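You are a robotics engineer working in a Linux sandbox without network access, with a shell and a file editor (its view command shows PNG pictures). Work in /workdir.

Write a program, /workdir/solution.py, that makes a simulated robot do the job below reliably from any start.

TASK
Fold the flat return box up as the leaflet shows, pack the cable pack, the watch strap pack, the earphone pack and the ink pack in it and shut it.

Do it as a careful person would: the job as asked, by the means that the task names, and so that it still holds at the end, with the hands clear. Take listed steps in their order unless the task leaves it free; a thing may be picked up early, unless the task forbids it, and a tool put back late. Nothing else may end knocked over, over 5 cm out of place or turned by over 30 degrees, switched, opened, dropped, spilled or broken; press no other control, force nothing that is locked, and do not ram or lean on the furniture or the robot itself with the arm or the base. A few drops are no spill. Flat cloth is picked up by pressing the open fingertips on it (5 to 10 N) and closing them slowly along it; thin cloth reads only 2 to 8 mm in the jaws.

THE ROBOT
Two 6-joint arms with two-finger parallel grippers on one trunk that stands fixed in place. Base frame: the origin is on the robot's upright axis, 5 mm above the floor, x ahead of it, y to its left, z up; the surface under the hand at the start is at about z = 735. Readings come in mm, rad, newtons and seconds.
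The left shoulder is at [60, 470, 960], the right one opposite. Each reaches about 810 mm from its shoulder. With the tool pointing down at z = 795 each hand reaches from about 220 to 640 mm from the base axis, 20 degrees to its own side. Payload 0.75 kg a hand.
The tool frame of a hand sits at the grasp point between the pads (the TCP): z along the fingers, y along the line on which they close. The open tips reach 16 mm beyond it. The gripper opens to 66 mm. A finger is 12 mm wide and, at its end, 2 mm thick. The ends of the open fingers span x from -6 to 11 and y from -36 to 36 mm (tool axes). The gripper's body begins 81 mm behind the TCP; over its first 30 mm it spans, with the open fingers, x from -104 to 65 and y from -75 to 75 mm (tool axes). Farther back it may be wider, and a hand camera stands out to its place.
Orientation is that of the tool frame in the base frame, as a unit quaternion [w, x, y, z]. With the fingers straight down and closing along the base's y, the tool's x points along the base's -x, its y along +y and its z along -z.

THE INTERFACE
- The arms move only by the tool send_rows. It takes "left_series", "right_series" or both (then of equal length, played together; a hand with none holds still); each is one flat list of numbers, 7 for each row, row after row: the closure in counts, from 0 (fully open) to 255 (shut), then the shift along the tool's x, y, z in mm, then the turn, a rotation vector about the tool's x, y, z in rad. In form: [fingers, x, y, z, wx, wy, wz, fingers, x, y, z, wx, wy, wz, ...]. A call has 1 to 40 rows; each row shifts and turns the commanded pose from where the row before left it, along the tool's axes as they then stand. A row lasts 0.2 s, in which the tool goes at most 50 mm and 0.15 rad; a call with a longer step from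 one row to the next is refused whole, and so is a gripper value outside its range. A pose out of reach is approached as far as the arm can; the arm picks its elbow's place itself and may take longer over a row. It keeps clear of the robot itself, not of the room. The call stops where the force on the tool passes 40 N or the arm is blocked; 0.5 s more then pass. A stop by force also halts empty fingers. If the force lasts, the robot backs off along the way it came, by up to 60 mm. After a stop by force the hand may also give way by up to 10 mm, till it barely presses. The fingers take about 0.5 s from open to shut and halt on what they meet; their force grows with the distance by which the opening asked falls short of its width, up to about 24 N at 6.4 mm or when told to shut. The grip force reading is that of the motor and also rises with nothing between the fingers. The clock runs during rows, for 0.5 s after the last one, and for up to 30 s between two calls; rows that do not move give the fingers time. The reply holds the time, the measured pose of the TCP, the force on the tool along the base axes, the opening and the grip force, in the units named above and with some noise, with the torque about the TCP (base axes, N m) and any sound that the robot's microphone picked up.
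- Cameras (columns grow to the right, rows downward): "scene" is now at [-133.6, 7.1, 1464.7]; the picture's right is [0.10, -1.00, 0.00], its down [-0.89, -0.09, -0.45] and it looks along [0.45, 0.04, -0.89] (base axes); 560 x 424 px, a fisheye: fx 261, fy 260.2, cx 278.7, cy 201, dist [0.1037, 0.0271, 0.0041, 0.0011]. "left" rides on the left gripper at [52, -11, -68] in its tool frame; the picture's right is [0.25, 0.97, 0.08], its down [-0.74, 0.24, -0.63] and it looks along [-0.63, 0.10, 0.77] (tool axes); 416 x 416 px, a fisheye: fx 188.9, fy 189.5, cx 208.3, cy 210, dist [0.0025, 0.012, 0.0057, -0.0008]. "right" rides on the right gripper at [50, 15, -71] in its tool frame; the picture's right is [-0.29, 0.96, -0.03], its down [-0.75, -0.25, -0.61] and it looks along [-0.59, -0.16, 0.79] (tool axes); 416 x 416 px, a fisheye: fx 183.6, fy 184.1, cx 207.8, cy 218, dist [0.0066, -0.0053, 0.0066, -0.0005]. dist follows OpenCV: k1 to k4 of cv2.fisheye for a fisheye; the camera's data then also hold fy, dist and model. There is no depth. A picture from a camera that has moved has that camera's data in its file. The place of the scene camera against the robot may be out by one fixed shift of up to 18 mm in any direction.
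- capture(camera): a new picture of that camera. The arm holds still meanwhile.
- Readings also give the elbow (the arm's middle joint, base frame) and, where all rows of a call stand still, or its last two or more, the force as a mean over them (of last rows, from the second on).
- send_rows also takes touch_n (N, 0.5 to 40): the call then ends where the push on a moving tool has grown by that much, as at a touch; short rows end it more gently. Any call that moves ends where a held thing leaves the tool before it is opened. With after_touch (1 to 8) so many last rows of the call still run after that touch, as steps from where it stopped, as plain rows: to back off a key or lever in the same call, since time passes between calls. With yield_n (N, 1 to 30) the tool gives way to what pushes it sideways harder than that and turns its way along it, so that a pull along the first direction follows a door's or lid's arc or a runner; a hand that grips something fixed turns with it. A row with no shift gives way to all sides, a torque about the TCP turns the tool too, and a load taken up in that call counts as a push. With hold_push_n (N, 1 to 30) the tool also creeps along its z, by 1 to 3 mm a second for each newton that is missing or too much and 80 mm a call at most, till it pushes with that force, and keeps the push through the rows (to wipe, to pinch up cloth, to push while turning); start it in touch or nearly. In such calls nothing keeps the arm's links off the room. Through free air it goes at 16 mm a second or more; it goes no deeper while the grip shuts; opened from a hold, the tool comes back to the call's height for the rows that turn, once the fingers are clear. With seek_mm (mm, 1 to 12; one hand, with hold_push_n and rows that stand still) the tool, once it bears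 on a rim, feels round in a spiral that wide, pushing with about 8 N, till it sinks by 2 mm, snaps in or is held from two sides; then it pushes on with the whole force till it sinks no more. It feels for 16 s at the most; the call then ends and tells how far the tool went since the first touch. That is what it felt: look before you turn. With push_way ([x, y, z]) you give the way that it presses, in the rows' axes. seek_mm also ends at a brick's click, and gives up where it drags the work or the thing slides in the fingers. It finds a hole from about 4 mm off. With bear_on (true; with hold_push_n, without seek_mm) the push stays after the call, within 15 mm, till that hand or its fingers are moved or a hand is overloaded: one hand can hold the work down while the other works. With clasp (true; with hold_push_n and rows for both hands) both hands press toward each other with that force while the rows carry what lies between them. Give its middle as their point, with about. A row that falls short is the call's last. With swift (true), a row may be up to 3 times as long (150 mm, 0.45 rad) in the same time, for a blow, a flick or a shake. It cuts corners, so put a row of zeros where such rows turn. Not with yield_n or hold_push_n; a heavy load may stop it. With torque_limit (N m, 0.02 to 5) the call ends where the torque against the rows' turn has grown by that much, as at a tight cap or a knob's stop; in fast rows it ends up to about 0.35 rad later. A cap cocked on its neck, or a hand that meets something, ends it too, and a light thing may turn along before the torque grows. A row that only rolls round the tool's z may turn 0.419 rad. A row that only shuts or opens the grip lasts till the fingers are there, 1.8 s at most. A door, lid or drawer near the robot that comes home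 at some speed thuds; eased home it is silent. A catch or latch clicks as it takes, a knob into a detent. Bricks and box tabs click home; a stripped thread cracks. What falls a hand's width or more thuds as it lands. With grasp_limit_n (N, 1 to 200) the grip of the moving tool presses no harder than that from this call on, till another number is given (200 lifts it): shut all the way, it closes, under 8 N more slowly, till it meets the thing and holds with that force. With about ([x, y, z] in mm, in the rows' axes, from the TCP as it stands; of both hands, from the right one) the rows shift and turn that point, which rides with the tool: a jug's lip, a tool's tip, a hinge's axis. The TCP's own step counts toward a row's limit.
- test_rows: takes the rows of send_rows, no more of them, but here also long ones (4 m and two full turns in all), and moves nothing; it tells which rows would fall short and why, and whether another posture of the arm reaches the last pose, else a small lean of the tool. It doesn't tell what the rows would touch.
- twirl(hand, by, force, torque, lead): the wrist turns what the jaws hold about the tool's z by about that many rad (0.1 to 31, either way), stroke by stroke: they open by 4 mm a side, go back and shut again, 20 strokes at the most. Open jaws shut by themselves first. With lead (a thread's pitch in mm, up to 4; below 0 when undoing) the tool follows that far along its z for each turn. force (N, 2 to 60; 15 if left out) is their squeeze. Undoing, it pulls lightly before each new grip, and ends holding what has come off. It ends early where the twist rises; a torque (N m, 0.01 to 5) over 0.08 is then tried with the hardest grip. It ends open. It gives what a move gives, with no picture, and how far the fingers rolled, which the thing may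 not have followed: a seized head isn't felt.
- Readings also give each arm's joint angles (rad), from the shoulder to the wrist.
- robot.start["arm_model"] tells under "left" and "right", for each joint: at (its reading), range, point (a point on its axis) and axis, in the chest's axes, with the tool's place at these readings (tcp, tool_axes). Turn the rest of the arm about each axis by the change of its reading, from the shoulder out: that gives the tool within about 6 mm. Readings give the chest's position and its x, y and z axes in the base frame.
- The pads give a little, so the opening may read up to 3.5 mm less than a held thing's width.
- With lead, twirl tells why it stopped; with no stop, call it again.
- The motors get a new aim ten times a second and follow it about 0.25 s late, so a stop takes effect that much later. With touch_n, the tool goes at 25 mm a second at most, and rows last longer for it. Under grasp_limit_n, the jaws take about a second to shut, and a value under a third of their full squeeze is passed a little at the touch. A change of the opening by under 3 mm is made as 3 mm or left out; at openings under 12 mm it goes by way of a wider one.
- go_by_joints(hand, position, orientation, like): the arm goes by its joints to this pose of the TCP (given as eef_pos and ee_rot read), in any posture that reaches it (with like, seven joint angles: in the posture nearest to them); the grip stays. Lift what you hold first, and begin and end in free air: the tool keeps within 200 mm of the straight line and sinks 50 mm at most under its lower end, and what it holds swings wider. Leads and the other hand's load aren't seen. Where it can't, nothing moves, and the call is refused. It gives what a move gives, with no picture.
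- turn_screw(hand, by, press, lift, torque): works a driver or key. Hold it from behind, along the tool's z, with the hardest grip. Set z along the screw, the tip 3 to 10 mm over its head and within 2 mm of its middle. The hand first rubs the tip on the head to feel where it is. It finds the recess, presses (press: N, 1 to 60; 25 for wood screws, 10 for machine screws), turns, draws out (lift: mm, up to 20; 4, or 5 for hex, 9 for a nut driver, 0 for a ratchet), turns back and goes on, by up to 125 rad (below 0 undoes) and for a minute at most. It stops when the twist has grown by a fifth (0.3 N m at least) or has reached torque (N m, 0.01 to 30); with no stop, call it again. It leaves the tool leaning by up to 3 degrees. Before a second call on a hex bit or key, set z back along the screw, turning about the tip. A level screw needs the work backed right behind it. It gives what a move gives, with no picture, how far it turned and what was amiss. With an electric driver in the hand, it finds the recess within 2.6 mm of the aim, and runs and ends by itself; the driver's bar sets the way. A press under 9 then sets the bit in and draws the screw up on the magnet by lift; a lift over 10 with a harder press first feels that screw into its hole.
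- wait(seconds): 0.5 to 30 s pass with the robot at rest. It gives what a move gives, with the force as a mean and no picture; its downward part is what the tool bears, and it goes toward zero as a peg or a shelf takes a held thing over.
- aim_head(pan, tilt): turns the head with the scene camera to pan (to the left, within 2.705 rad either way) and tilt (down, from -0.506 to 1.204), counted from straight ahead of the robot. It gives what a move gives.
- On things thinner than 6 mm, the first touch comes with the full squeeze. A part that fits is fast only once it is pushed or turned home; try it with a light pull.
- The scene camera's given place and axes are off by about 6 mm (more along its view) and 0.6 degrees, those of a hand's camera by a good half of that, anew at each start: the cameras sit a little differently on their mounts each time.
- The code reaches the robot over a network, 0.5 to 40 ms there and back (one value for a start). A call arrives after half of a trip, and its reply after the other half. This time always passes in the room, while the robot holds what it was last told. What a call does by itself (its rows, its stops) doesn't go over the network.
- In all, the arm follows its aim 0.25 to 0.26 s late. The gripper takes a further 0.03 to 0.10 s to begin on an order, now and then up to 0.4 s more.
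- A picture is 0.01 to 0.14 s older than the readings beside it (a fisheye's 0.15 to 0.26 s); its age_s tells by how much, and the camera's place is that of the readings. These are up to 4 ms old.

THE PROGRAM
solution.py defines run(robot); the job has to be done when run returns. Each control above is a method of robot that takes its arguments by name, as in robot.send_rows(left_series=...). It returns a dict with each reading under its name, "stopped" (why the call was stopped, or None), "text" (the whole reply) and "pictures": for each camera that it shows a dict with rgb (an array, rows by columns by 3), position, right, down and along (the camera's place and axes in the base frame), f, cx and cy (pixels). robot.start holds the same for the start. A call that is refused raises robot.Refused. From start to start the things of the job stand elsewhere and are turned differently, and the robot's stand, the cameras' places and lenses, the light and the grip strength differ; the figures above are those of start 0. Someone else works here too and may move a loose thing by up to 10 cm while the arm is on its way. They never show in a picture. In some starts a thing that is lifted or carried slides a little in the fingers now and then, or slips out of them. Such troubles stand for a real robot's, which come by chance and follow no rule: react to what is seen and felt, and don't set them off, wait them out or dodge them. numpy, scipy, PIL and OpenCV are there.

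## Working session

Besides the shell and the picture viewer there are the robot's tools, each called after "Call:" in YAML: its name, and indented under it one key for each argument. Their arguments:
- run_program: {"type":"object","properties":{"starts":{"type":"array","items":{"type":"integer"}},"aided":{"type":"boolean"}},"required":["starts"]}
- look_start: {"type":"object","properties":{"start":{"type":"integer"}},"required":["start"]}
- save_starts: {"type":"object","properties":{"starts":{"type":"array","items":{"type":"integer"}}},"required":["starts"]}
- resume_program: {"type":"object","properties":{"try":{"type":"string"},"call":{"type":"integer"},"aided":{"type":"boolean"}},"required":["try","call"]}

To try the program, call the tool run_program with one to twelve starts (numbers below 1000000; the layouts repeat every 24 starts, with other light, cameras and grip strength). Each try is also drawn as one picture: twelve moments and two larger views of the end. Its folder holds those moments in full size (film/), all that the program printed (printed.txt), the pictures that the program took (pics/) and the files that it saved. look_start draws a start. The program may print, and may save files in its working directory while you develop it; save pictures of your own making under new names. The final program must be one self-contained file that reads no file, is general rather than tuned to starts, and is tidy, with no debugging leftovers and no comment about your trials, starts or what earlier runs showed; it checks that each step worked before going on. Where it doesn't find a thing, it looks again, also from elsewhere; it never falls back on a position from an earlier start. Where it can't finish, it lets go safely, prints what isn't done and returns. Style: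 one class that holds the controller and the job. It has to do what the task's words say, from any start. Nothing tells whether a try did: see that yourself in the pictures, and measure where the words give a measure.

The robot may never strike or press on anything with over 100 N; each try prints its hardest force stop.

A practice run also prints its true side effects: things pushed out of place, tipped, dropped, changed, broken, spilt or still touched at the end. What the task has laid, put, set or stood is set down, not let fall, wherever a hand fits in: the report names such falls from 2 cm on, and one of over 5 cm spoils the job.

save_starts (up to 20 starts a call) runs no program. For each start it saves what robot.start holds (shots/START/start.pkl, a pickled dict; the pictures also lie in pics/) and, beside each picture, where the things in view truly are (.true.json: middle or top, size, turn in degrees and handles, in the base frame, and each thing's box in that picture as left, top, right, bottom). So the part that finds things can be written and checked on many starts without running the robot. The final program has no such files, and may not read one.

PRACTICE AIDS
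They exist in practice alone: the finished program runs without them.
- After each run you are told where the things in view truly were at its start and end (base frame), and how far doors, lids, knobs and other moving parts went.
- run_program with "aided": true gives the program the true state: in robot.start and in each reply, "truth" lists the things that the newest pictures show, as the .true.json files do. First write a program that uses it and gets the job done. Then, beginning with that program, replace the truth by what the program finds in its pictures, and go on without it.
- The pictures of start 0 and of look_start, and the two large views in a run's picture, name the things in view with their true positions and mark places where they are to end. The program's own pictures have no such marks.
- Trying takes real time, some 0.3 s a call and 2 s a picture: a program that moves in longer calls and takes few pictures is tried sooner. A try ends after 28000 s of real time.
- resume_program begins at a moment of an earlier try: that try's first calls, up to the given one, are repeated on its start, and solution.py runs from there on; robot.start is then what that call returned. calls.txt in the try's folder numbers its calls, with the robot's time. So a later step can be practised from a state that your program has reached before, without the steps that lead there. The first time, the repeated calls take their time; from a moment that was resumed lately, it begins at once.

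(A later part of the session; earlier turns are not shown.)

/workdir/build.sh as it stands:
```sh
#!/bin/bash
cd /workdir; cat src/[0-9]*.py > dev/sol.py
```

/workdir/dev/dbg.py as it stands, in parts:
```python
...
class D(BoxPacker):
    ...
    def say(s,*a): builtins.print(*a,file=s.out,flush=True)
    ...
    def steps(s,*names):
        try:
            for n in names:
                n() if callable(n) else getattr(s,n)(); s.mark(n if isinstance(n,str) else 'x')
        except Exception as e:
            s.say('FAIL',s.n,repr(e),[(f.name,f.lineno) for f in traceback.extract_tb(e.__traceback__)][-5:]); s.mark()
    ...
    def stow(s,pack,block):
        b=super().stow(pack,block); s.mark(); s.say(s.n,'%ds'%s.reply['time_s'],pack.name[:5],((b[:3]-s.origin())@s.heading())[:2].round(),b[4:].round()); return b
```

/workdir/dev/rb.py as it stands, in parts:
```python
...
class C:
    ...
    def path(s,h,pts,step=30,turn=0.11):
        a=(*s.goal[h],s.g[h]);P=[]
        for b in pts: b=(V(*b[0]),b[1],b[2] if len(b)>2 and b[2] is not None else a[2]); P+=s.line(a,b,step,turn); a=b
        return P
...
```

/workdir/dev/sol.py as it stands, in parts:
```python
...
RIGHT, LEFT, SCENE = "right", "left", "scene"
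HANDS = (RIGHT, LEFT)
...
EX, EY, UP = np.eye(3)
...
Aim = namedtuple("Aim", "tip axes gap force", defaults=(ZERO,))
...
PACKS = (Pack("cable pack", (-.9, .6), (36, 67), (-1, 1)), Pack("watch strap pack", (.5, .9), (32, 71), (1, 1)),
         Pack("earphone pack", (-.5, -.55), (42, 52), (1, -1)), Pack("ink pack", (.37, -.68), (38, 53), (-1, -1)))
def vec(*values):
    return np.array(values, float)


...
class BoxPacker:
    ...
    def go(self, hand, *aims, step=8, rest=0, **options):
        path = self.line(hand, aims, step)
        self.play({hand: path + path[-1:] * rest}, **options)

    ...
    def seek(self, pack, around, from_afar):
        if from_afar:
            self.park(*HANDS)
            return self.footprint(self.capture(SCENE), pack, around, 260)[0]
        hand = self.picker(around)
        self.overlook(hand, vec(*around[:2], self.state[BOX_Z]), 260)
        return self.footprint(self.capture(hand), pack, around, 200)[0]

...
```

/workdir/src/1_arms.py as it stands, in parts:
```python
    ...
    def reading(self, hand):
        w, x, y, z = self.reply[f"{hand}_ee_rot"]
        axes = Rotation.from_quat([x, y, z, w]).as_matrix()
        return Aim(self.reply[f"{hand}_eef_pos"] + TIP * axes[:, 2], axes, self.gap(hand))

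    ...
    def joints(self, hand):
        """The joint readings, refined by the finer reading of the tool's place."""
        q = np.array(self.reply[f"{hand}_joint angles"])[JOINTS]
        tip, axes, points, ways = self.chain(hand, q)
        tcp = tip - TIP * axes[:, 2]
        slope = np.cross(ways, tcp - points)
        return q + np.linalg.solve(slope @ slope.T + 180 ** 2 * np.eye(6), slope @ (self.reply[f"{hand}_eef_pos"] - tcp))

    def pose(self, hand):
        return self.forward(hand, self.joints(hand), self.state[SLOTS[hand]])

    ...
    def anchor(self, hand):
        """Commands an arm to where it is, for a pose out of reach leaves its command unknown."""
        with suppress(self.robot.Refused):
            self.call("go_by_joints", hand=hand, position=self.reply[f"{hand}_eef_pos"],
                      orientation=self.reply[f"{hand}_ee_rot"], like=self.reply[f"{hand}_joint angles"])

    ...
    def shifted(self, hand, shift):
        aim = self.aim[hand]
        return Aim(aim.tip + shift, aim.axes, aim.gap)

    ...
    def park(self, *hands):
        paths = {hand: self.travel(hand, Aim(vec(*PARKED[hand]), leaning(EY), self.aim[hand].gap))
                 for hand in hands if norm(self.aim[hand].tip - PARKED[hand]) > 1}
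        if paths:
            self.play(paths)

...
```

```bash
cd /workdir && cat src/2_sight.py
```

```text
    # ---------------------------------------------------------------- the box in the pictures

    def trace_outlines(self):
        """Points along each panel's edges, their outward normals, and a map of the flat blank."""
        points, normals, owners, inner = [], [], [], []
        self.flat = np.zeros((len(NAMES), 1200, 600), np.uint8)
        for index, panel in enumerate(PANELS.values()):
            cv2.fillPoly(self.flat[index], [np.int32(np.round((panel.outline + (150, 300)) * 2))], 1)
            for a, b in zip(panel.outline, np.roll(panel.outline, -1, 0)):
                count = int(norm(b - a) / 5) + 1
                points += [vec(*(a + (b - a) * k / count), 0) for k in range(count)]
                normals += [unit(vec(b[1] - a[1], a[0] - b[0], 0))] * count
                owners += [index] * count
                inner += [k > 0 for k in range(count)]
        self.edge, self.outward, self.owner, self.mid_edge = map(np.array, (points, normals, owners, inner))
        self.moved_by = np.eye(len(NAMES), dtype=bool)
        for index, name in enumerate(NAMES[1:], 1):
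            self.moved_by[index] |= self.moved_by[NAMES.index(PANELS[name].parent)]

    @staticmethod
    def frames(state):
        """For each panel, the turn and shift that take it from the flat blank to where it is."""
        turns, shifts = [turn(UP, state[BOX_YAW])], [state[BOX_X:BOX_YAW]]
        for name, slot in FOLD.items():
            parent, hinge, out, _ = PANELS[name]
            fold, index = turn(vec(out[1], -out[0], 0), state[slot]), NAMES.index(parent)
            turns.append(turns[index] @ fold)
            shifts.append(shifts[index] + turns[index] @ (hinge - fold @ hinge))
        return np.array(turns), np.array(shifts)

    def outline(self, state, offset):
        turns, shifts = self.frames(state)
        return np.einsum("nij,nj->ni", turns[self.owner], self.edge + offset) + shifts[self.owner]

    def box_height(self):
        return self.outline(self.state, CARD * UP)[:, 2].max() - self.state[BOX_Z]

    def capture(self, camera):
        """A picture, with its pixels sorted into card, table and neither."""
        picture = dict(self.call("capture", camera=camera)["pictures"][camera], camera=camera)
        left, _, right = np.linalg.svd(np.c_[picture["right"], picture["down"], picture["along"]])
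        picture["mount"] = np.array(picture["position"]), left @ right
        if camera != SCENE:
            picture["joints"] = self.joints(camera)
            tip, axes = self.chain(camera, picture["joints"])[:2]
            picture["mount"] = axes.T @ (picture["position"] - tip), axes.T @ left @ right
        return self.sort_pixels(picture)

    def sort_pixels(self, picture):
        """Card is warmer than the table; a camera's first picture of the flat blank shows by how much."""
        red, green, blue = cv2.split(cv2.GaussianBlur(picture["rgb"].astype(np.float32), (0, 0), .7) + 3)
        warmth, yellow = np.log(red / green), np.log(green / blue)
        if picture["camera"] not in self.hues:
            pixels = self.pixels(picture, self.origin() + grid(220, 8), self.state)
            warm, gold, light = (sample(image, pixels) for image in (warmth, yellow, green))
            lit = light > .6 * np.percentile(light, 90)
            card = warm > np.percentile(warm[lit], (8, 92)) @ (.2, .8)
            table = warm < np.percentile(warm[lit], (8, 92)) @ (.7, .3)
            self.hues[picture["camera"]] = [np.median(v) for v in (warm[lit & table], warm[lit & card], gold[lit & card])]
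        table_warmth, card_warmth, card_yellow = self.hues[picture["camera"]]
        share = (warmth - table_warmth) / (card_warmth - table_warmth)
        light = np.median(np.append(green[(share < .33) & (green > 55)], 100))
        picture["table"] = np.float32((share < .33) & (green > .33 * light))
        picture["card"] = np.float32((share > .75) & (share < 1.6) & (yellow > card_yellow - .12) & (red > 22))
        picture["tableness"] = (green - red * np.exp(-card_warmth)) / (light * (1 - np.exp(table_warmth - card_warmth)))
        picture.update(warmth=warmth - card_warmth, yellow=yellow - card_yellow, light=green / light)
        return picture

    def camera(self, picture, state):
        """Where a picture was truly taken from, and the camera's axes."""
        errors = state[SLOTS[picture["camera"]]]
        place, axes = picture["mount"][0] + errors[-6:-3], rotation(errors[-3:]) @ picture["mount"][1]
        if picture["camera"] == SCENE:
            return place, axes
        tip, tool_axes = self.forward(picture["camera"], picture["joints"], errors)
        return tip + tool_axes @ place, tool_axes @ axes

    def pixels(self, picture, points, state):
        place, axes = self.camera(picture, state)
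        return project(picture, (points - place) @ axes)

    def silhouette(self, picture, state):
        corners = np.int32(8 * self.pixels(picture, self.outline(state, CARD / 2 * UP), state).clip(-2000, 2000))
        mask = np.zeros(picture["card"].shape, np.uint8)
        for index in range(len(NAMES)):
            cv2.fillPoly(mask, [corners[self.owner == index]], 1, shift=3)
        return mask

    def overlap(self, pictures, state):
        """Card less table under the box's silhouette; a pixel of the scene covers more than one of a hand."""
        return sum((picture["card"] - picture["table"])[self.silhouette(picture, state) > 0].sum()
                   / (4 if picture["camera"] == SCENE else 12) for picture in pictures)

    def hidden(self, place, points, state):
        """Whether the sight lines through some points meet the box."""
        hit = np.zeros(len(points), bool)
        for flat, axes, shift in zip(self.flat, *self.frames(state)):
            eye, rays = (place - shift) @ axes, (points - place) @ axes
            for level in (0, CARD / 2, CARD):
                reach = (level - eye[2]) / (rays[:, 2] + 1e-9)
                x, y = np.int32(np.clip((eye[:2] + rays[:, :2] * reach[:, None] + (150, 300)) * 2 + .5, 0, (599, 1199))).T
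                hit |= (flat[y, x] > 0) & (reach > 0)
        return hit

    def contour(self, picture, state):
        """The edge points on the silhouette: their panels, places, pixels, outward ways and slopes."""
        place, axes = self.camera(picture, state)
        turns = self.frames(state)[0][self.owner]
        middle = self.outline(state, CARD / 2 * UP)
        outward = np.einsum("nij,nj->ni", turns, self.outward)
        across = unit(np.cross(np.cross(turns[:, :, 2], outward), middle - place))
        across *= np.sign(np.sum(across * outward, 1))[:, None]
        points = middle + CARD / 2 * turns[:, :, 2] * np.sign(np.sum(across * turns[:, :, 2], 1))[:, None]
        pixel_size = norm(points - place)[:, None] / picture["f"]
        keep = self.mid_edge & (unit(points - place) @ axes[:, 2] > .35)
        for clearance in (.7 + 0 * pixel_size, 3 * pixel_size):
            keep[keep] = ~self.hidden(place, (points + across * clearance)[keep], state)
        points, across = points[keep], across[keep]
        pixels = project(picture, (points - place) @ axes)
        along = project(picture, (points + np.cross(across, unit(points - place)) - place) @ axes) - pixels
        ways = unit(along[:, ::-1] * (1, -1))
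        scale = np.sum((project(picture, (points + across - place) @ axes) - pixels) * ways, 1)[:, None]
        return self.owner[keep], points, pixels, ways * np.sign(scale), across * np.abs(scale)

    @staticmethod
    def find_edges(picture, pixels, ways, reach):
        """How far out from each pixel card gives way to table, and where it does so at all."""
        offsets = np.arange(-reach - 2.5, reach + 2.6, .5)
        lines = pixels[:, None] + offsets[:, None] * ways[:, None]
        card, table, level = (sample(picture[kind], lines) for kind in ("card", "table", "tableness"))
        rise = (level[:, 7:-3] - level[:, 3:-7]) * (card[:, :-10] > .5) * (table[:, 10:] > .5)
        best = np.argmax(rise / (1 + (offsets[5:-5] / reach) ** 2), 1)
        rows = np.arange(len(pixels))
        weights = np.diff(level[rows[:, None], best[:, None] + np.arange(11)]).clip(1e-4) ** 2
        return offsets[best] + weights @ (np.arange(10) / 2 + .25) / weights.sum(1), rise[rows, best] > .12

    def sightings(self, picture, state, reach):
        """Misses of the silhouette in pixels, and their slopes by the state and by the camera's pose."""
        owners, points, pixels, ways, slopes = self.contour(picture, state)
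        misses, found = self.find_edges(picture, pixels, ways, reach)
        owners, points, slopes = owners[found], points[found], slopes[found]
        place, axes = self.camera(picture, state)
        by_camera = -np.c_[slopes, np.cross(points - place, slopes)]
        by_state = np.zeros((len(points), len(state)))
        for slot in range(len(state))[SLOTS[picture["camera"]]]:
            new_place, new_axes = self.camera(picture, state + 1e-5 * np.eye(len(state))[slot])
            by_state[:, slot] = by_camera @ np.r_[new_place - place, rotation_vector(new_axes @ axes.T)] / 1e-5
        by_state[:, BOX_X:BOX_YAW] = slopes
        for index, (panel, axes, shift) in enumerate(zip(PANELS.values(), *self.frames(state))):
            axis = axes @ np.cross(panel.out, UP) if panel.parent else UP
            swing = np.cross(points - shift - axes @ panel.hinge, slopes) @ np.radians(axis)
            by_state[:, BOX_YAW + index] = swing * self.moved_by[owners, index]
        return misses[found], by_state, by_camera * [.3, .3, .3, .0015, .0015, .0015]

    def refine(self, pictures, state):
        """An iterated Kalman update by the silhouette's edges; each picture's pose may be off a little."""
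        size, extra = len(state), 6 * len(pictures)
        prior = np.eye(size + extra)
        prior[:size, :size] = np.linalg.inv(self.doubt)
        for reach in (12, 8, 5, 3, 3):
            misses, slopes = [], []
            for index, picture in enumerate(pictures):
                miss, by_state, by_pose = self.sightings(picture, state, reach)
                misses.append(miss)
                slopes.append(np.c_[by_state, np.kron(np.eye(len(pictures))[index], by_pose)])
            misses, slopes = np.concatenate(misses), np.concatenate(slopes)
            pull = prior @ np.r_[self.state - state, np.zeros(extra)]
            step = np.zeros(size + extra)
            for tolerance in .5 + .4 * reach * .65 ** np.arange(9):
                weighted = slopes.T / (1 + ((misses - slopes @ step) / tolerance) ** 2) ** 2 / .8 ** 2
                step = np.linalg.solve(prior + weighted @ slopes, pull + weighted @ misses)
            state = state + step[:size]
        return state, np.linalg.inv(prior + weighted @ slopes)[:size, :size]

    def agreement(self, pictures, state):
        """How many points of the silhouette the pictures confirm, and how many they contradict."""
        confirmed = contradicted = 0
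        for picture in pictures:
            pixels, ways = self.contour(picture, state)[2:4]
            misses, found = self.find_edges(picture, pixels, ways, 3)
            confirmed += np.sum(found & (np.abs(misses) < 1.5))
            inside, outside = pixels - 3 * ways, pixels + 3 * ways
            covered = sample(np.float32(self.silhouette(picture, state)), pixels - 5 * ways) > .9
            contradicted += np.sum(covered & (sample(picture["table"], inside) > .5)
                                   | (sample(picture["card"], outside) > .5))
        return confirmed, contradicted

    def search(self, picture):
        """The place and turn, anywhere on the table, at which the box fits a picture best."""
        places = vec(*TABLE, self.state[BOX_Z]) + grid(520, 5)
        evidence = sample(picture["card"] - picture["table"], self.pixels(picture, places, self.state))
        around = self.pixels(picture, self.origin() + grid(320, 5), self.state)
        found = []
        for yaw in range(-268, 92, 4):
            state = self.state.copy()
            state[BOX_YAW] = yaw
            shadow = sample(np.float32(self.silhouette(picture, state)), around)
            fit = cv2.filter2D(evidence, -1, shadow, borderType=cv2.BORDER_CONSTANT)
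            state[BOX_X:BOX_YAW] = places.reshape(-1, 3)[fit.argmax()]
            found.append((fit.max(), state))
        return max(found, key=lambda pair: pair[0])[1]

    def update(self, pictures, guesses, spreads):
        """Fits the estimate to pictures from some guesses, and keeps the best fit if the pictures bear it out."""
        fits = [self.refine(pictures, climb(lambda trial: self.overlap(pictures, trial), guess, spreads)) for guess in guesses]
        scores = [np.dot(self.agreement(pictures, state), (1, -3)) - 3 * rank for rank, (state, _) in enumerate(fits)]
        if max(scores) >= 25:
            self.state, self.doubt = fits[np.argmax(scores)]
        return max(scores) >= 25

    def viewpoint(self, station, heading, pitch, bank=0):
        """The aim that puts a hand's camera at a station; at a pitch of 45 its free view is straight down."""
        ahead, left = vec(cos(heading), sin(heading), 0), vec(-sin(heading), cos(heading), 0)
        axes = leaning(left, ahead * pitch + left * bank)
        return Aim(station - axes @ CAMERA, axes, WIDE)

    def within_reach(self, hand, point, radius):
        out = (point - self.shoulder[hand]) * (1, 1, 0)
        return point - unit(out) * max(0, norm(out) - radius)

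    def overlook(self, hand, target, distance):
        """Moves a hand, as little as may be, to where its camera looks down on a target."""
        def score(aim):
            return min(.12, self.ease(hand, [aim])) - .02 * norm(self.inverse(hand, aim) - self.wanted[hand])

        stations = {heading: target + distance * vec(-.3 * cos(heading), -.3 * sin(heading), 1) for heading in range(0, 360, 15)}
        aims = [self.viewpoint(self.within_reach(hand, station, 560), heading, 25) for heading, station in stations.items()]
        self.play({hand: self.travel(hand, max(aims, key=score))})

    def find_box(self):
        self.call("aim_head", pan=-.3, tilt=1.0)
        self.park(*HANDS)
        self.state[BOX_X:BOX_Z] = TABLE
        for _ in range(3):
            picture = self.capture(SCENE)
            self.state = self.search(picture)
            if self.update([picture], [self.state], DRIFT):
                return
        raise RuntimeError("the flat box isn't to be seen")

    def calibrate(self, hand):
        """Finds an arm's errors from pictures of the flat blank in many postures."""
        under = self.within_reach(hand, self.place(20 * EY), 430 if hand == RIGHT else 520)
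        outline = self.outline(self.state, ZERO)
        aims = []
        for heading in range(0, 360, 10):
            station = under + (215 + 25 * cos(13 * heading)) * UP
            aim = self.viewpoint(station, heading, 18 + 20 * sin(11 * heading), 22 * cos(7 * heading))
            in_view = unit(outline - station) @ aim.axes @ vec(-sin(45), 0, cos(45)) > cos(48)
            if in_view.mean() > .5 and self.ease(hand, [aim]) > .07:
                aims.append(aim)
        require(len(aims) >= 4, f"the {hand} camera gets no view of the box")
        aims.sort(key=lambda aim: self.inverse(hand, aim)[5])
        fitted = 0
        for index in np.unique(np.linspace(0, len(aims) - 1, 10).round().astype(int)):
            self.play({hand: self.travel(hand, aims[index])})
            fitted += self.update([self.capture(hand)], [self.state], DRIFT)
        require(fitted >= 4, f"the {hand} camera doesn't find the box")
        self.park(hand)
        self.update([self.capture(SCENE)], [self.state], {})

    def scan(self, pictures, state, names):
        """The state with each of some folds at the angle, of all that it can have, that fits best."""
        state = climb(lambda trial: self.overlap(pictures, trial), state, DRIFT)
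        for slot in [FOLD[name] for name in names if name != "wall top"]:
            trials = [state + change * np.eye(len(state))[slot] for change in range(-136, 137, 8)
                      if -50 < state[slot] + change < 125]
            state = max(trials, key=lambda trial: self.overlap(pictures, trial) - norm(trial - state) / 8)
        return state

    def glance(self, *cameras):
        """Finds the box's place anew without moving a hand."""
        for slot, spread in DRIFT.items():
            self.doubt[slot, slot] += spread ** 2
        return self.update([self.capture(camera) for camera in cameras], [self.state], DRIFT)

    def survey(self, folds=(), focus=ZERO):
        """Finds the box and its folds anew; `folds` holds the angles expected of those just worked on."""
        spreads, before = dict(DRIFT), self.state.copy()
        for name, angle in dict(folds).items():
            self.state[FOLD[name]], spreads[FOLD[name]] = angle, 2 if name == "wall top" else 12
        self.doubt[BOX_YAW + 1:] = self.doubt[:, BOX_YAW + 1:] = 0
        for slot in (*DRIFT, *FOLD.values()):
            self.doubt[slot, slot] += spreads.get(slot, .8 if abs(self.state[slot]) > 5 else .3) ** 2
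        for attempt in range(3):
            self.overlook(RIGHT, self.place(focus), 150 + max(45, self.box_height()) + 60 * attempt)
            pictures = [self.capture(RIGHT)]
            guesses = [self.state, before, self.scan(pictures, self.state, folds)] if folds else [self.state]
            if self.update(pictures, guesses, spreads):
                return
            self.park(RIGHT)
            pictures.append(self.capture(SCENE))
            spreads.update({slot: 12 for slot in FOLD.values() if attempt})
            for slot in spreads:
                self.doubt[slot, slot] += 30 ** 2
            if self.update(pictures, [self.scan(pictures, self.search(pictures[1]), FOLD if attempt else folds)], spreads):
                return
        raise RuntimeError("the box isn't to be made out")

    # ---------------------------------------------------------------- the tray and the packs in the pictures

    def find_tray(self):
        """The tray as a rectangle: the one along which the table darkens most."""
        self.park(*HANDS)
        picture = self.capture(SCENE)
        places = vec(400, 60, self.state[BOX_Z] + TRAY_HEIGHT / 2) + grid(420, 3)[32:-32]
        shade = sample(-np.log(picture["light"].clip(.45, .95)), self.pixels(picture, places, self.state))
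        tray, drops = find_rectangle(shade, places, TRAY, 12)
        require(drops.mean() > .17, "the tray isn't to be seen")
        return tray, picture

    def footprint(self, picture, pack, around, reach):
        """The rectangle near a place that shows a pack's colour at its foot and at its top, and how clear it is."""
        colour = np.dstack([picture["warmth"], picture["yellow"]]) - GREY
        along, across = colour @ unit(vec(*pack.colour)), colour @ unit(vec(-pack.colour[1], pack.colour[0]))
        bright = picture["light"] * np.exp(np.maximum(colour[..., 0], -colour[..., 1]).clip(0))
        share = ((along - .5 * np.abs(across)) / norm(pack.colour)).clip(0, 1) * bright.clip(0, 1)
        places = vec(*around[:2], self.state[BOX_Z]) + grid(reach + 50, 1.5)
        label = cv2.getStructuringElement(cv2.MORPH_ELLIPSE, (37, 37))
        levels = [cv2.morphologyEx(sample(share, self.pixels(picture, places + height * UP, self.state)), cv2.MORPH_CLOSE, label)
                  for height in (10, 21)]
        block, drops = find_rectangle(np.minimum(*levels), places, pack.size, 4)
        return block, np.sort(drops)[:2].mean()
```

```bash
cd /workdir && cat src/3_folding.py
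```

```text
    # ---------------------------------------------------------------- ways to handle card

    def let_go(self, hand):
        """Stops pushing, opens a little and draws the fingers back."""
        self.go(hand, Aim(*self.pose(hand), min(WIDE, self.gap(hand) + 16)), rest=1, grasp_limit_n=200, pressing=True)
        self.go(hand, self.shifted(hand, 5 * UP - 50 * self.aim[hand].axes[:, 2]), pressing=True)

    def bend(self, name, least, usual, step, tries=3, others=(), focus=None):
        """Repeats a step, more boldly each time, until a fold is seen to rest at `least` or more.

        The step leaves this fold at about `usual`, and `others` holds further folds that it changes.
        """
        for attempt in range(tries):
            if self.fold(name) >= least:
                return
            expected = {name: usual, **dict(others)}
            try:
                step(attempt)
            except self.troubles as trouble:
                print(f"{name}: {trouble}")
                self.let_go(RIGHT)
                expected = {panel: self.fold(panel) for panel in expected}
            self.survey(expected, PANELS[name].hinge * (0, .5, 0) if focus is None else focus)
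        require(self.fold(name) >= least - 4, f"the {name} doesn't stay folded")

    def lean_away(self, point, lean):
        """Tool axes in the box frame with which the left hand leans out of the right hand's way."""
        def ease(axes):
            return self.ease(LEFT, [self.at(point + height * UP, axes) for height in (0, 60)])

        ways = [vec(cos(angle), sin(angle), 0) @ self.heading() for angle in (90, 80, 70)]
        return max([leaning(sign * way, lean * way) for way in ways for sign in (1, -1)], key=ease)

    def hold_down(self, point, lean, push):
        """The shut left hand pins the box to the table."""
        self.park(RIGHT)
        axes = self.lean_away(point, lean)
        self.fly(LEFT, self.at(point + 10 * UP, axes), height=95)
        self.go(LEFT, self.at(point, axes), self.at(point, axes, force=-push * UP), step=4)

    def haul(self, grasp, site):
        """The aims that slide the box to a site (x, y, yaw), so timed that the lid sweeps clear of the tray."""
        shift, swing = vec(*site[:2], self.state[BOX_Z] + 2) - self.origin(), site[2] - self.state[BOX_YAW]
        return [Aim(self.origin() + shift * np.clip([1.6 * part, 1.6 * part - .6 * (shift[1] > 0), 1], 0, 1)
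                    + turn(UP, swing * part) @ (grasp.tip - self.origin()), turn(UP, swing * part) @ grasp.axes, 0)
                for part in np.linspace(0, 1, 11)]

    def slide(self, site):
        """Takes the box to a site by the wall that the right hand holds."""
        aims = self.haul(self.aim[RIGHT], site)
        self.go(RIGHT, *aims, aims[-1]._replace(tip=aims[-1].tip - 3 * UP, force=-3 * UP), step=15, holding=1)
        self.state[[BOX_X, BOX_Y, BOX_YAW]] = site

    def carry(self, site, *walls):
        """Brings the box to a site by the handiest of some walls, given as points to grip."""
        for _ in range(4):
            if norm(self.origin()[:2] - site[:2]) < 14 and abs(self.state[BOX_YAW] - site[2]) < 7:
                return
            stage = (*site[:2], self.state[BOX_YAW] + np.clip(site[2] - self.state[BOX_YAW], -125, 125))
            grasps = [self.at(wall, leaning(sign * wall * (1, 1, 0)), 32) for wall in walls for sign in (1, -1)]
            grasp = max(grasps, key=lambda aim: self.ease(RIGHT, self.haul(aim, stage)))
            try:
                self.fly(RIGHT, grasp, *self.haul(grasp, stage))
                require(self.grip(RIGHT, 0) > 1, "the wall isn't in the fingers")
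                self.slide(stage)
                self.grip(RIGHT, 30)
            except self.troubles as trouble:
                print(f"moving the box: {trouble}")
                self.let_go(RIGHT)
            self.survey()
        require(norm(self.origin()[:2] - site[:2]) < 30, "the box can't be moved")

    def pinch_up(self, hinge, out, length):
        """Starts a flat panel: one finger pins the card just behind the hinge, the other rolls the panel up by its edge."""
        def pinned(lean, push, gap, ask=None, shift=ZERO):
            return self.at(foot + shift, leaning(out, lean * out), gap, -1, ask, -push * (UP + .1 * out))

        span, foot = length + 3.5, hinge - 3.5 * out + CARD * UP
        self.fly(RIGHT, pinned(1.5, 0, span + 13, shift=4 * UP - 6 * out), pinned(-20, 0, span), pinned(-46, 0, span))
        self.play({RIGHT: [pinned(1.5, push, span + 13, shift=-6 * out) for push in (0, 6, 12)]
                   + [pinned(1.5, 12, span + wider, shift=-(3 + wider / 4) * out) for wider in (8, 4, 0, 0)]})
        foot = self.fingertip(RIGHT, -out)
        self.go(RIGHT, pinned(7, 9, span), rest=1)
        level = np.clip(bearing(span, foot[2] - self.fingertip(RIGHT, out)[2]), 1.5, 6)
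        self.play({RIGHT: [pinned(level, 22, span, ask) for ask in (span, span, 0, 0)]}, grasp_limit_n=10)
        foot[:2], span = self.fingertip(RIGHT, -out)[:2], self.gap(RIGHT)
        require(span > length - 4, "its edge isn't in the fingers")
        self.play({RIGHT: [pinned(lean, 22, span - 1, 0) for lean in np.linspace(level - 2, -46, 18)]}, holding=span - 12)
        require(self.gap(RIGHT) > span - 12, "it slipped from the fingers")
        self.play({RIGHT: [pinned(-40, 20, span - 1, 0), pinned(-34, 16, span - 1, 0), pinned(-28, 12, span + 4),
                           pinned(-28, 6, span + 4), pinned(-28, 0, span + 4)]})
        self.grip(RIGHT, span + 4, grasp_limit_n=200)

    def crimp(self, hinge, out, length, start, end, push=20):
        """Overbends a panel that stands at an angle: one finger pins the card, the other closes over the panel."""
        def contact(angle, reach=length):
            return vec(behind + reach * cos(angle) + 1.5 * sin(angle), reach * sin(angle) - 1.5 * cos(angle) - 1.5)

        def lean_for(angle):
            lean = bearing(*contact(angle)) - np.degrees(np.arcsin(min(1, contact(start)[1] / norm(contact(angle)))))
            if start > 55:
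                return min(38, max(lean, .6 * (angle - start)), bearing(*contact(angle, .6 * length)) if angle > 100 else 90)
            return lean if angle <= 110 else np.interp(angle, (110, 160), (lean_for(110), 46))

        def closed(angle, force, squeeze, lift=0):
            lean, (x, z) = lean_for(angle), contact(angle)
            gap = x * cos(lean) + z * sin(lean) if angle < 90 + lean else (x * sin(angle) - z * cos(angle)) / sin(angle - lean)
            gap = min(WIDE, gap - min(0, squeeze))
            return self.at(hinge - out * behind + UP * (CARD + lift), leaning(out, -lean * out), gap, -1,
                           gap - max(0, squeeze), -force * UP)

        behind = min(46, 63 - length * cos(start) - 1.5 * sin(start))
        rest = (.62 if end > 100 else .55) * end - 5
        forth = [closed(angle, push, 2.5) for angle in np.linspace(start, end, int((end - start) / 6) + 2)]
        back = [closed(angle, .8 * push, 1) for angle in np.linspace(end, rest, int((end - rest) / 8) + 1)[1:]]
        self.fly(RIGHT, closed(start, 0, -6, 4), *forth)
        self.play({RIGHT: [closed(start, force, -6) for force in (0, 5, 12, push, push)] + forth})
        if end > 140:
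            self.pause(12)
        self.play({RIGHT: back + [closed(rest, 8, -5), closed(rest, 0, -5)]})

    def swing(self, grasp, start, end, rest, opening, seconds=4):
        """Takes a panel by its faces, turns it past where it is to rest, and lets it go there.

        `grasp(angle, gap, back)` is the aim at an angle of the panel, drawn back along the fingers.
        """
        forth = [grasp(angle, 0, 0) for angle in np.linspace(start, end, 12)]
        self.fly(RIGHT, grasp(start, opening, 38), *forth)
        self.go(RIGHT, grasp(start, opening, 0), step=10)
        require(1 < self.grip(RIGHT, 0) < 4, "the card isn't in the fingers")
        self.go(RIGHT, *forth)
        self.pause(seconds)
        require(self.gap(RIGHT) > 1, "the card slipped from the fingers")
        self.go(RIGHT, *[grasp(angle, 0, 0) for angle in np.linspace(end, rest, 5)])
        self.grip(RIGHT, 28)
        self.go(RIGHT, grasp(rest, 28, 60), step=20)

    # ---------------------------------------------------------------- folding

    def fold_side(self, side):
        name, out = f"{side} side", MIRROR[side] * EX
        panel = out * SIDE_X, out, 45
        self.bend(name, 12, 20, lambda attempt: self.pinch_up(*panel), 6)
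        self.bend(name, 34, 43, lambda attempt: self.crimp(*panel, self.fold(name), 86))
        self.bend(name, 58, 72, lambda attempt: self.crimp(*panel, self.fold(name), 135))
        self.bend(name, 82, 88, lambda attempt: self.crimp(*panel, min(70, self.fold(name)), 150 + 6 * attempt),
                  others={f"{side} front ear": -10, f"{side} back ear": -10})

    def drag(self, shift):
        """Draws the flat blank over the table under the open fingertips."""
        start = self.at(vec(0, 40, 2.5), leaning(EY), WIDE)
        end = start._replace(tip=start.tip + shift)
        self.fly(RIGHT, start._replace(tip=start.tip + 8 * UP), end)
        self.go(RIGHT, start, *[aim._replace(force=5 * unit(shift) - 12 * UP) for aim in (start, end)], end, step=6)
        self.survey()

    def fold_sides(self):
        def handiness(side, shift=ZERO):
            out = MIRROR[side] * EX
            aims = [self.at(out * reach + shift @ self.heading(), leaning(out, out * lean), 54, -1)
                    for reach, lean in ((78, 6), (78, -20), (78, -40), (45, -38))]
            return self.ease(RIGHT, aligned(aims, self.way_round(RIGHT, aims)))

        if max(map(handiness, HANDS)) < .1:
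            self.drag(vec(*DRAG_SITE, self.state[BOX_Z]) - self.origin())
        first, second = sorted(HANDS, key=handiness, reverse=True)
        self.fold_side(first)
        self.carry(SIDES_SITE, vec(MIRROR[first] * 87, 0, 25))
        self.fold_side(second)

    def fold_ear(self, side, end):
        def grasp(angle, gap, back):
            wall = self.fold(f"{side} side")
            up, way = rising(wall, out), cos(angle) * ahead + sin(angle) * rising(wall + 90, out)
            point = out * SIDE_X + ahead * EAR_Y + CARD / 2 * UP + up * (30 + back) + way * (40 if end == "front" else 37)
            return self.at(point, tool(-up, np.cross(up, way)), gap)

        name, out = f"{side} {end} ear", MIRROR[side] * EX
        ahead = PANELS[name].out
        self.bend(name, 83, 89, lambda attempt: self.swing(grasp, self.fold(name), 153 + 7 * attempt, 90, 40, 5))

    def raise_front_wall(self):
        """Slips a finger under the lifted inner wall, takes the front wall behind it by its faces and turns it up."""
        def under(y, z, lean, gap=22):
            return self.at(vec(0, y, z), leaning(-EY, -lean * EY), gap, 1)

        def raised(angle, gap=0, back=0, push=0):
            return self.at(beyond(-EY, (38 + back, angle)), leaning(-EY, (angle - 90) * EY), gap, force=-push * UP)

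        deep = [under(-144, 15, 52), under(-142, 25, 62), under(-108, 25, 62), under(-108, 27, 62, 6)]
        forth = [raised(angle, push=3) for angle in (40, 55, 70, 85)]
        self.fly(RIGHT, under(-171, 6, 45, 32), *deep, *forth)
        self.go(RIGHT, under(-166, 3, 45, 32), under(-146, 3, 45, 28), *deep, step=5)
        require(self.grip(RIGHT, 0) > 1, "the card isn't in the fingers")
        self.go(RIGHT, *forth, raised(65), raised(45), step=6)
        self.grip(RIGHT, 28)
        self.go(RIGHT, raised(45, 28, 72), step=15)

    def bend_inner_wall(self):
        def grasp(angle, gap, back):
            wall, top = self.fold("front wall"), self.fold("front wall") + self.fold("wall top")
            return self.at(beyond(-EY, (WALL, wall), (WALL_TOP, top), (18 + back, top + angle)),
                           leaning(-EY, (top + angle - 90) * EY), gap)

        self.swing(grasp, self.fold("inner wall"), 90, 45, 36, 1)

    def roll_inner_wall(self):
        """One finger backs the front wall while the other rolls the inner wall over the ears and down against it."""
        def straddled(wall, top, inner, push=0, clear=1.5, squeeze=0):
            point = beyond(-EY, (WALL, wall), (WALL_TOP, wall + top), (30, wall + top + inner), (-clear, wall + top + inner + 90))
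            rise = max(0, point[2] - 20)
            run = max(point[1] + WALL_Y + (1.5 + 18.5 * cos(wall)) / sin(wall), .84 * rise)
            gap = np.hypot(run, rise)
            return self.at(point, leaning(-EY, -bearing(run, rise) * EY), min(gap, WIDE), -1, gap - squeeze, push * EY)

        start = vec(*map(self.fold, FRONT), 0)
        upright = vec(90, *np.maximum(start[1:3], (8, 54)), 4)
        over = [straddled(*stage) for stage in np.linspace(start, upright, 8)]
        down = [straddled(*stage, squeeze=2) for stage in np.linspace(upright, (90, 58, 122, 1), 12)]
        near = straddled(*start, clear=10)
        self.fly(RIGHT, near._replace(tip=near.tip - 25 * near.axes[:, 2]), *over, *down)
        self.go(RIGHT, near, *over, step=6, rest=1)
        self.go(RIGHT, *down, step=3)
        require(self.grip(RIGHT, 0) > 6.5, "the walls aren't in the fingers")
        self.go(RIGHT, *[self.at(vec(x, -65.7, z), leaning(EY), 12) for x, z in ((0, 21), (0, 12), (35, 12))], step=4, rest=1)
        require(6.5 < self.grip(RIGHT, 0) < 10.5, "the inner wall doesn't lie against the front wall")
        self.expect(FRONT, (90, 60, 120))

    def press_tabs_home(self):
        """The left hand presses on the double wall while the right eases its grip, so that its tabs snap in."""
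        def pressed(x, height, push=0):
            return self.at(vec(x, -63, height), leaning(EX, -45 * EX), force=-push * UP)

        self.fly(LEFT, pressed(-110, 110), pressed(-66, 45))
        self.glance(LEFT, SCENE)
        self.go(LEFT, pressed(-66, 60), step=15)
        self.settle(LEFT)
        self.go(LEFT, pressed(-66, 53), pressed(-66, 51, 10), step=4)
        self.heard = ""
        for push, squeeze in ((20, 13), (24, 10), (26, 8), (28, 6), (31, 4)):
            self.go(LEFT, pressed(-66, 50, push), pressing=True)
            self.grip(RIGHT, 0, grasp_limit_n=squeeze)
            if "click" in self.heard:
                self.grip(RIGHT, 18)
                self.pause(6)
                break
        self.grip(RIGHT, self.aim[RIGHT].gap, grasp_limit_n=200)
        self.go(LEFT, pressed(-66, 50), pressed(-66, 58), pressed(-110, 80))
        self.park(LEFT)
        self.grip(RIGHT, 30)

    def fold_front(self):
        def lock(attempt):
            if attempt:
                self.park(LEFT)
                self.carry(FRONT_SITE, *sides)
                self.hold_down(vec(-20, 140, 2.5), 42, 16)
                self.survey()
            try:
                self.roll_inner_wall()
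                self.park(LEFT)
                self.slide(LATCH_SITE)
                self.press_tabs_home()
            finally:
                self.expect(FRONT, SPRUNG_BACK)

        sides = vec(87, 0, 25), vec(-87, 0, 25)
        self.carry(FRONT_SITE, *sides)
        self.hold_down(vec(-20, 140, 2.5), 42, 16)
        self.survey()
        for side in HANDS:
            self.fold_ear(side, "front")
        self.bend("inner wall", 8, 16, lambda attempt: self.pinch_up(-117.5 * EY, -EY, 46.5), 6)
        self.bend("front wall", 28, 42, lambda attempt: self.raise_front_wall(), others={"inner wall": 9})
        self.bend("inner wall", 30, 44, lambda attempt: self.bend_inner_wall(), others={"front wall": 42})
        self.bend("front wall", 83, 90, lock, others={"wall top": 85, "inner wall": 95})

    def raise_back_wall(self, end):
        """Tips the box by its front wall onto its back wall, which stays flat on the table with the lid."""
        def tipped(angle, gap=0, push=0):
            tilt = turn(EX, -angle)
            return self.at(beyond(EY) + tilt @ (vec(0, -65.7, 14) - beyond(EY)), tilt @ leaning(EY), gap, force=-push * UP)

        forth = [tipped(angle, 0, 2) for angle in np.linspace(0, end, 9)]
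        self.fly(RIGHT, tipped(0, 36), *forth)
        require(self.grip(RIGHT, 0) > 6, "the front wall isn't in the fingers")
        self.go(RIGHT, *forth, step=12, holding=4)
        self.pause(8)
        self.go(RIGHT, *map(tipped, np.linspace(end, 0, 9)), step=14, holding=4)
        self.grip(RIGHT, 30)

    def fold_wing(self, side):
        """Bends a wing up in the fingers, then squeezes it flat onto the lid so that it springs back square."""
        def frame(reach):
            wall, lid = self.fold("back wall"), self.fold("lid")
            return lid_point(wall, lid, reach) + out * LID_X, rising(wall + lid), rising(wall + lid + 90)

        def grasp(angle, gap, back):
            hinge, up, inward = frame(94)
            way = out * cos(angle) + inward * sin(angle)
            fingers = up * cos(12) + way * sin(12)
            return self.at(hinge + 25 * way + back * fingers, tool(-fingers, np.cross(up, way)), gap)

        def squeezed(angle, sunk=0, back=0, ask=None):
            hinge, up, inward = frame(91)
            lean = 45
            for _ in range(5):
                under = vec(-22, -1.5 - 6 * cos(lean))
                span = vec(32 * cos(angle) + 1.5 * sin(angle) + 6 * sin(lean), 32 * sin(angle) - 1.5 * cos(angle) - 6 * cos(lean)) - under
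                lean = min(90, bearing(*span))
            return self.at(hinge + out * under[0] + inward * (under[1] - sunk) + up * back,
                           tool(-up, out * cos(lean) + inward * sin(lean)), norm(span), -1, ask)

        def squeeze(attempt):
            forth = [squeezed(angle, -5) for angle in np.linspace(45, 175, 10)]
            self.fly(RIGHT, squeezed(30, 8, 85), *forth)
            self.go(RIGHT, squeezed(30, 8), step=15)
            self.go(RIGHT, *forth, squeezed(175, -5, ask=0), step=5, rest=3 + 15 * attempt)
            self.go(RIGHT, *map(squeezed, range(160, 59, -20)), squeezed(50, 8), step=6)
            self.go(RIGHT, squeezed(50, 8, 90), step=20)

        name, out = f"{side} wing", MIRROR[side] * EX
        self.bend(name, 40, 60, lambda attempt: self.swing(grasp, self.fold(name), 118, 66, 46))
        self.bend(name, 83, 90, squeeze)

    def fold_flap(self):
        """The flap has to keep some spring, for only its rub on the front wall keeps the lid shut."""
        def grasp(angle, gap, back):
            wall, lid = np.interp(angle, (70, 125), (self.fold("back wall"), 25)), self.fold("lid")
            way = rising(wall + lid + angle)
            return self.at(lid_point(wall, lid, LID) + (20 + back) * way, tool(-way, np.cross(EX, way)), gap)

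        self.bend("flap", 55, 70, lambda attempt: self.swing(grasp, self.fold("flap"), 125, 70, 50))

    def fold_back(self):
        self.carry(BACK_SITE, vec(0, -65.7, 25))
        self.hold_down(vec(0, -65.7, 48), 45, 16)
        self.survey()
        for side in HANDS:
            self.fold_ear(side, "back")
        self.park(LEFT)
        self.bend("back wall", 30, 39, lambda attempt: self.raise_back_wall(86))
        self.hold_down(vec(0, 15, 2.5), 42, 24)
        self.survey(focus=100 * EY)
        for side in HANDS:
            self.fold_wing(side)
        self.fold_flap()
        self.park(LEFT)
```

```bash
cd /workdir && cat src/4_packing.py src/5_job.py; cat ed.py
```

```text
    # ---------------------------------------------------------------- the tray

    def move_tray(self, goal, tolerance, packs=()):
        """The left hand slides the tray by its rim, clear of the packs on it, until its middle is at a goal."""
        for attempt in range(4):
            tray, picture = self.find_tray()
            shift = vec(*goal[:2], tray[2]) - tray[:3]
            if norm(shift) < tolerance + 6 * attempt and abs(wrap(goal[3] - tray[3], 180)) < 20:
                return
            require(attempt < 3, "the tray can't be moved")
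            taken = np.vstack([tray[:3]] + [border(self.footprint(picture, pack, tray, 140)[0]) for pack in packs])
            swing = turn(UP, np.clip(wrap(goal[3] - tray[3], 180), -40, 40))
            options = []
            for point, outside in zip(border(tray, -4), np.repeat([turn(UP, tray[3] + 90 * k) @ EX for k in range(4)], 9, 0)):
                grasp = Aim(vec(*point[:2], self.state[BOX_Z] + TRAY_FLOOR + 2), leaning(outside), 30)
                aims = [grasp, Aim(tray[:3] + shift + swing @ (grasp.tip - tray[:3]), swing @ grasp.axes, 0)]
                options.append((min(32, norm(taken - point).min()) - .12 * norm(np.cross(point - tray[:3], unit(shift)))
                                + 300 * min(.08, self.ease(LEFT, aligned(aims, self.way_round(LEFT, aims)))), aims))
            grasp, end = max(options, key=lambda option: option[0])[1]
            self.fly(LEFT, grasp._replace(tip=grasp.tip + 22 * UP), end)
            self.go(LEFT, grasp, step=6, pressing=True)
            if self.grip(LEFT, 0) > .8:
                self.go(LEFT, end, step=10, holding=.8, pressing=True)
            self.let_go(LEFT)

    def make_room(self):
        """Slides the tray out of the box's way, to where the left hand reaches all of it."""
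        tray = self.tray = self.find_tray()[0]
        corners = border(tray, 0, (-.5,))
        shift = vec(min(0, max(325 - tray[0], 470 - corners[:, 0].max())), max(0, RELAY[1] + 42 - corners[:, 1].min()))
        if shift[1] > 5 or norm(corners[:, :2] - self.shoulder[LEFT][:2]).max() > 615:
            self.move_tray(tray + np.r_[shift, np.zeros(4)], 8, PACKS)

    def put_tray_back(self):
        """Pushes the shut box aside if it stands in the tray's old place, and slides the tray there."""
        overlap = self.outline(self.state, ZERO)[:, 1].max() + 15 - border(self.tray, 0, (-.5,))[:, 1].min()
        if overlap > 0:
            aims = [self.at(vec(0, y - WALL_Y, 22), leaning(EX), WIDE) for y in (-28, overlap - 8, overlap - 20)]
            self.fly(RIGHT, *aims)
            self.go(RIGHT, *aims)
            self.state[BOX_X:BOX_YAW] = self.place(overlap * EY)
        self.move_tray(self.tray, 22)

    # ---------------------------------------------------------------- packing

    def over(self, hand, block, height, gap):
        """The aim with the fingers across a pack's width; it leans where it is far out or close to the trunk."""
        back = (self.shoulder[hand] - block[:3]) * (1, 1, 0)
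        lean = np.clip((norm(back) - 575) / 3.5, 0, 20) * unit(back) + np.clip((245 - block[0]) / 1.8, 0, 20) * EX
        return Aim(block[:3] + height * UP, leaning(turn(UP, block[3]) @ EX, lean), gap)

    def picker(self, block):
        """The hand that is to take a pack from where it lies, with the other hand out of its way."""
        hand, other = HANDS if norm(block[:2] - self.shoulder[RIGHT][:2]) < 560 else HANDS[::-1]
        self.park(other)
        return hand

    def seek(self, pack, around, from_afar):
        if from_afar:
            self.park(*HANDS)
            return self.footprint(self.capture(SCENE), pack, around, 260)[0]
        hand = self.picker(around)
        self.overlook(hand, vec(*around[:2], self.state[BOX_Z]), 260)
        return self.footprint(self.capture(hand), pack, around, 200)[0]

    def hover(self, pack, guess):
        """Brings a hand squarely over a pack, and tells the hand and the pack's footprint."""
        block = guess
        for attempt in range(4):
            for _ in range(3):
                hand = self.picker(block)
                near = norm(self.aim[hand].tip[:2] - block[:2]) < 100
                self.fly(hand, self.over(hand, block, HOVER, WIDE), height=HOVER if near or hand == LEFT else None)
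                last, (block, clearness) = block, self.footprint(self.capture(hand), pack, block, 110)
                if clearness < .05:
                    break
                if clearness > .09 and norm(block[:2] - last[:2]) < 10 and abs(wrap(block[3] - last[3], 180)) < 15:
                    return hand, block
            block = self.seek(pack, guess, attempt % 2 == 0)
        raise RuntimeError(f"the {pack.name} isn't to be seen")

    def berth(self, pack, block):
        """A pack's place in the box, which leaves room for the fingers and for the lid's wings and flap."""
        x, y = np.multiply(pack.corner, (block[5] / 2 + 3, 44 - block[4] / 2))
        return vec(*self.place(vec(x, y + 2, CARD)), self.state[BOX_YAW] + 90, *block[4:])

    def transfer(self, hand, block, goal, room):
        """Takes a pack with a light grip and sets it down at a goal."""
        self.fly(hand, self.over(hand, block, 32, block[4] + room), height=32)
        self.go(hand, self.over(hand, block, GRIP_HEIGHT, block[4] + room), step=6)
        require(self.pose(hand)[0][2] < block[2] + GRIP_HEIGHT + 5, "a finger is blocked")
        width = self.grip(hand, 0, grasp_limit_n=8)
        require(abs(width - block[4]) < 8, "it isn't in the fingers")
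        self.fly(hand, self.over(hand, goal, GRIP_HEIGHT + 8, 0), height=HOVER if hand == RIGHT else 38, holding=width - 6)
        self.go(hand, self.over(hand, goal, GRIP_HEIGHT, 0), step=3, holding=width - 6)
        self.grip(hand, width + 7)
        self.go(hand, self.over(hand, goal, HOVER, width + 7), step=12, grasp_limit_n=200)

    def stow(self, pack, block):
        """Only the right hand reaches into the box, so the left hand passes it the packs that lie too far."""
        for attempt in range(10):
            hand, block = self.hover(pack, block)
            goal = self.berth(pack, block)
            if norm(block[:2] - goal[:2]) < 4 + attempt and abs(wrap(block[3] - goal[3], 180)) < 8 + attempt:
                return block
            if hand == LEFT:
                goal = vec(*RELAY, block[2] - TRAY_FLOOR, 0, *block[4:])
            try:
                self.transfer(hand, block, goal, (14, 10, 20)[attempt % 3])
                block = vec(*goal[:2], block[2], *goal[3:])
            except self.troubles as trouble:
                print(f"{pack.name}: {trouble}")
                self.let_go(hand)
                block = self.seek(pack, self.pose(hand)[0], False)
        raise RuntimeError(f"the {pack.name} can't be put in the box")

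    def pack_all(self):
        for pack in PACKS:
            block = self.seek(pack, vec(*RELAY) + (30, 120), True)
            self.survey()
            self.stow(pack, block)

    # ---------------------------------------------------------------- the lid

    def tuck_lid(self):
        """The right hand spans back wall and lid and lowers the lid, while the left guides the flap in."""
        def pushing(wall, lid, reach, clear):
            return self.at(lid_point(wall, lid, reach, -clear), leaning(EY, 55 * EY), WIDE, -1)

        def spanning(lid):
            heel = vec(0, WALL_Y + CARD / 2, 38)
            point = min((lid_point(90, lid, reach, -CARD / 2) for reach in np.arange(40, 70, .25)),
                        key=lambda point: abs(norm(point - heel) - WIDE))
            return point, leaning(EY, bearing(heel[1] - point[1], point[2] - heel[2]) * EY), WIDE

        def guiding(lid, flap, clear=2.5):
            return beyond(EY, (WALL, 90), (LID, 90 + lid), (25, 90 + lid + flap), (clear, lid + flap)), guide, 0

        def steer(**paths):
            """Plays both hands' paths, and then makes up for most of what the card has pushed them off by."""
            self.play({hand: [self.at(point + lack[hand], axes, gap, -1) for point, axes, gap in path]
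                       for hand, path in paths.items()})
            for hand, path in paths.items():
                lack[hand] = np.clip(lack[hand] + .7 * (path[-1][0] - self.fingertip(hand, -EY)), -15, 15)
            y, z = (self.fingertip(RIGHT, -EY) - lid_point(90, 90, 0, -CARD / 2))[1:]
            return bearing(z, -y)

        stop, lack = vec(0, -WALL_Y - CARD, 38), dict.fromkeys(HANDS, ZERO)
        self.park(RIGHT)
        guide = self.lean_away(stop, 55)
        self.fly(LEFT, self.at(stop - 15 * EY, guide), height=70)
        self.go(LEFT, self.at(stop, guide))
        raising = [pushing(*stage) for stage in ((39, 0, 110, 16), (60, 0, 100, 6), (75, 0, 70, 4), (85, 5, 56, 4), (90, 33, 55, 3))]
        self.fly(RIGHT, pushing(36, 0, 135, 27), *raising, self.at(*spanning(90), -1), height=220)
        self.go(RIGHT, *raising, step=6)
        steer(right=[spanning(lid) for lid in range(42, 67, 3)])
        for _ in range(3):
            angle = steer(right=[spanning(66)])
        self.go(LEFT, self.at(stop + (0, -28, 4), guide), self.at(stop + (0, -28, 42), guide), self.at(*guiding(angle, 70, 12)))
        self.settle(LEFT)
        steer(left=[guiding(angle, 70, 8)] + [guiding(angle, flap) for flap in range(70, 111, 8)], right=[spanning(66)])
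        for lids in ((66,), (68, 70, 72), (73, 75, 77)):
            steer(left=[guiding(lid, 109) for lid in lids], right=list(map(spanning, lids)))
        tucked = any(steer(right=[spanning(79), spanning(82)]) > 80 for _ in range(3))
        self.go(LEFT, self.at(stop + (0, -18, 20), guide))
        require(tucked, "the flap doesn't go in")
        for lids in ((85, 88, 91, 91), (93,)):
            steer(right=list(map(spanning, lids)))
        self.pause(8)

    def press_shut(self):
        """Presses the lid's edge and the double wall beside it flush."""
        def pressed(height, push=0):
            return self.at(vec(0, -64, height), leaning(EX), WIDE, force=-push * UP)

        self.fly(RIGHT, pressed(60))
        self.go(RIGHT, pressed(49), pressed(48, 26), step=4, rest=10, pressing=True)
        self.go(RIGHT, pressed(49), pressed(60))

    def shut(self):
        def tuck(attempt):
            try:
                self.tuck_lid()
            finally:
                self.expect(("back wall", "lid"), (50, 40))
                self.park(LEFT)

        self.park(LEFT)
        self.survey()
        self.bend("lid", 82, 91, tuck, others={"back wall": 88, "flap": 88}, focus=130 * EY)
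        self.press_shut()

    # ---------------------------------------------------------------- the job

    def prepare(self):
        self.find_box()
        for hand in HANDS:
            self.calibrate(hand)
        self.make_room()
        self.park(LEFT)
        self.survey()

    def finish(self):
        self.put_tray_back()
        self.survey({"lid": 91}, 130 * EY)
        self.park(*HANDS)
        require(self.fold("lid") > 80, "the lid has come open")

    def withdraw(self):
        for hand in HANDS:
            with suppress(*self.troubles):
                self.let_go(hand)
        with suppress(*self.troubles):
            if self.tray is not None:
                self.put_tray_back()
        with suppress(*self.troubles):
            self.park(*HANDS)

    def work(self):
        """Takes the steps in the leaflet's order; if one fails for good, tells which are left."""
        steps = [("finding the box", self.prepare), ("folding the sides", self.fold_sides),
                 ("folding the front", self.fold_front), ("folding the back and the lid", self.fold_back),
                 ("packing", self.pack_all), ("shutting the lid", self.shut), ("tidying up", self.finish)]
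        for index, (_, step) in enumerate(steps):
            try:
                step()
            except self.troubles as trouble:
                self.withdraw()
                print(f"Stopped because {trouble}. Not done:", ", ".join(name for name, _ in steps[index:]))
                return
        print("The box is folded, packed and shut.")


def run(robot):
    BoxPacker(robot).work()
def sub(f,*pairs):
    import glob; f=glob.glob('/workdir/src/%s*'%f)[0]; s=open(f).read()
    for a,b in zip(pairs[::2],pairs[1::2]):
        if isinstance(a,tuple):
            i=s.index(a[0]); j=s.index(a[1],i+1) if a[1] else len(s); s=s[:i]+b+s[j:]
        else:
            assert s.count(a)==1,(s.count(a),a); s=s.replace(a,b)
    open(f,'w').write(s)
```

```bash
cd /workdir && ./build.sh && cat > solution.py <<'E'
import sys; sys.path.insert(0,'/workdir/dev')
from dbg import *
def run(robot):
    c=D(robot,('103_start28',441)); c.verbose=['press_shut']; c.watch=['back wall','lid','wall top','inner wall']
    def t():
        c.anchor(RIGHT)
        for h in HANDS: c.command[h]=c.reading(h)
        c.aim[RIGHT]=Aim(*c.pose(RIGHT),64); c.wanted[RIGHT]=c.joints(RIGHT)
        c.park(RIGHT); c.say(c.pose(RIGHT)[0]-c.aim[RIGHT].tip); c.go(LEFT,c.shifted(LEFT,5*UP)); c.say(c.pose(LEFT)[0]-c.aim[LEFT].tip)
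        c.stow(PACKS[2],c.seek(PACKS[2],vec(290,-12,0),False)); sol.PACKS=PACKS[3:]
    c.steps(t,'pack_all','shut','finish')
E
```

```text
(no output)
```

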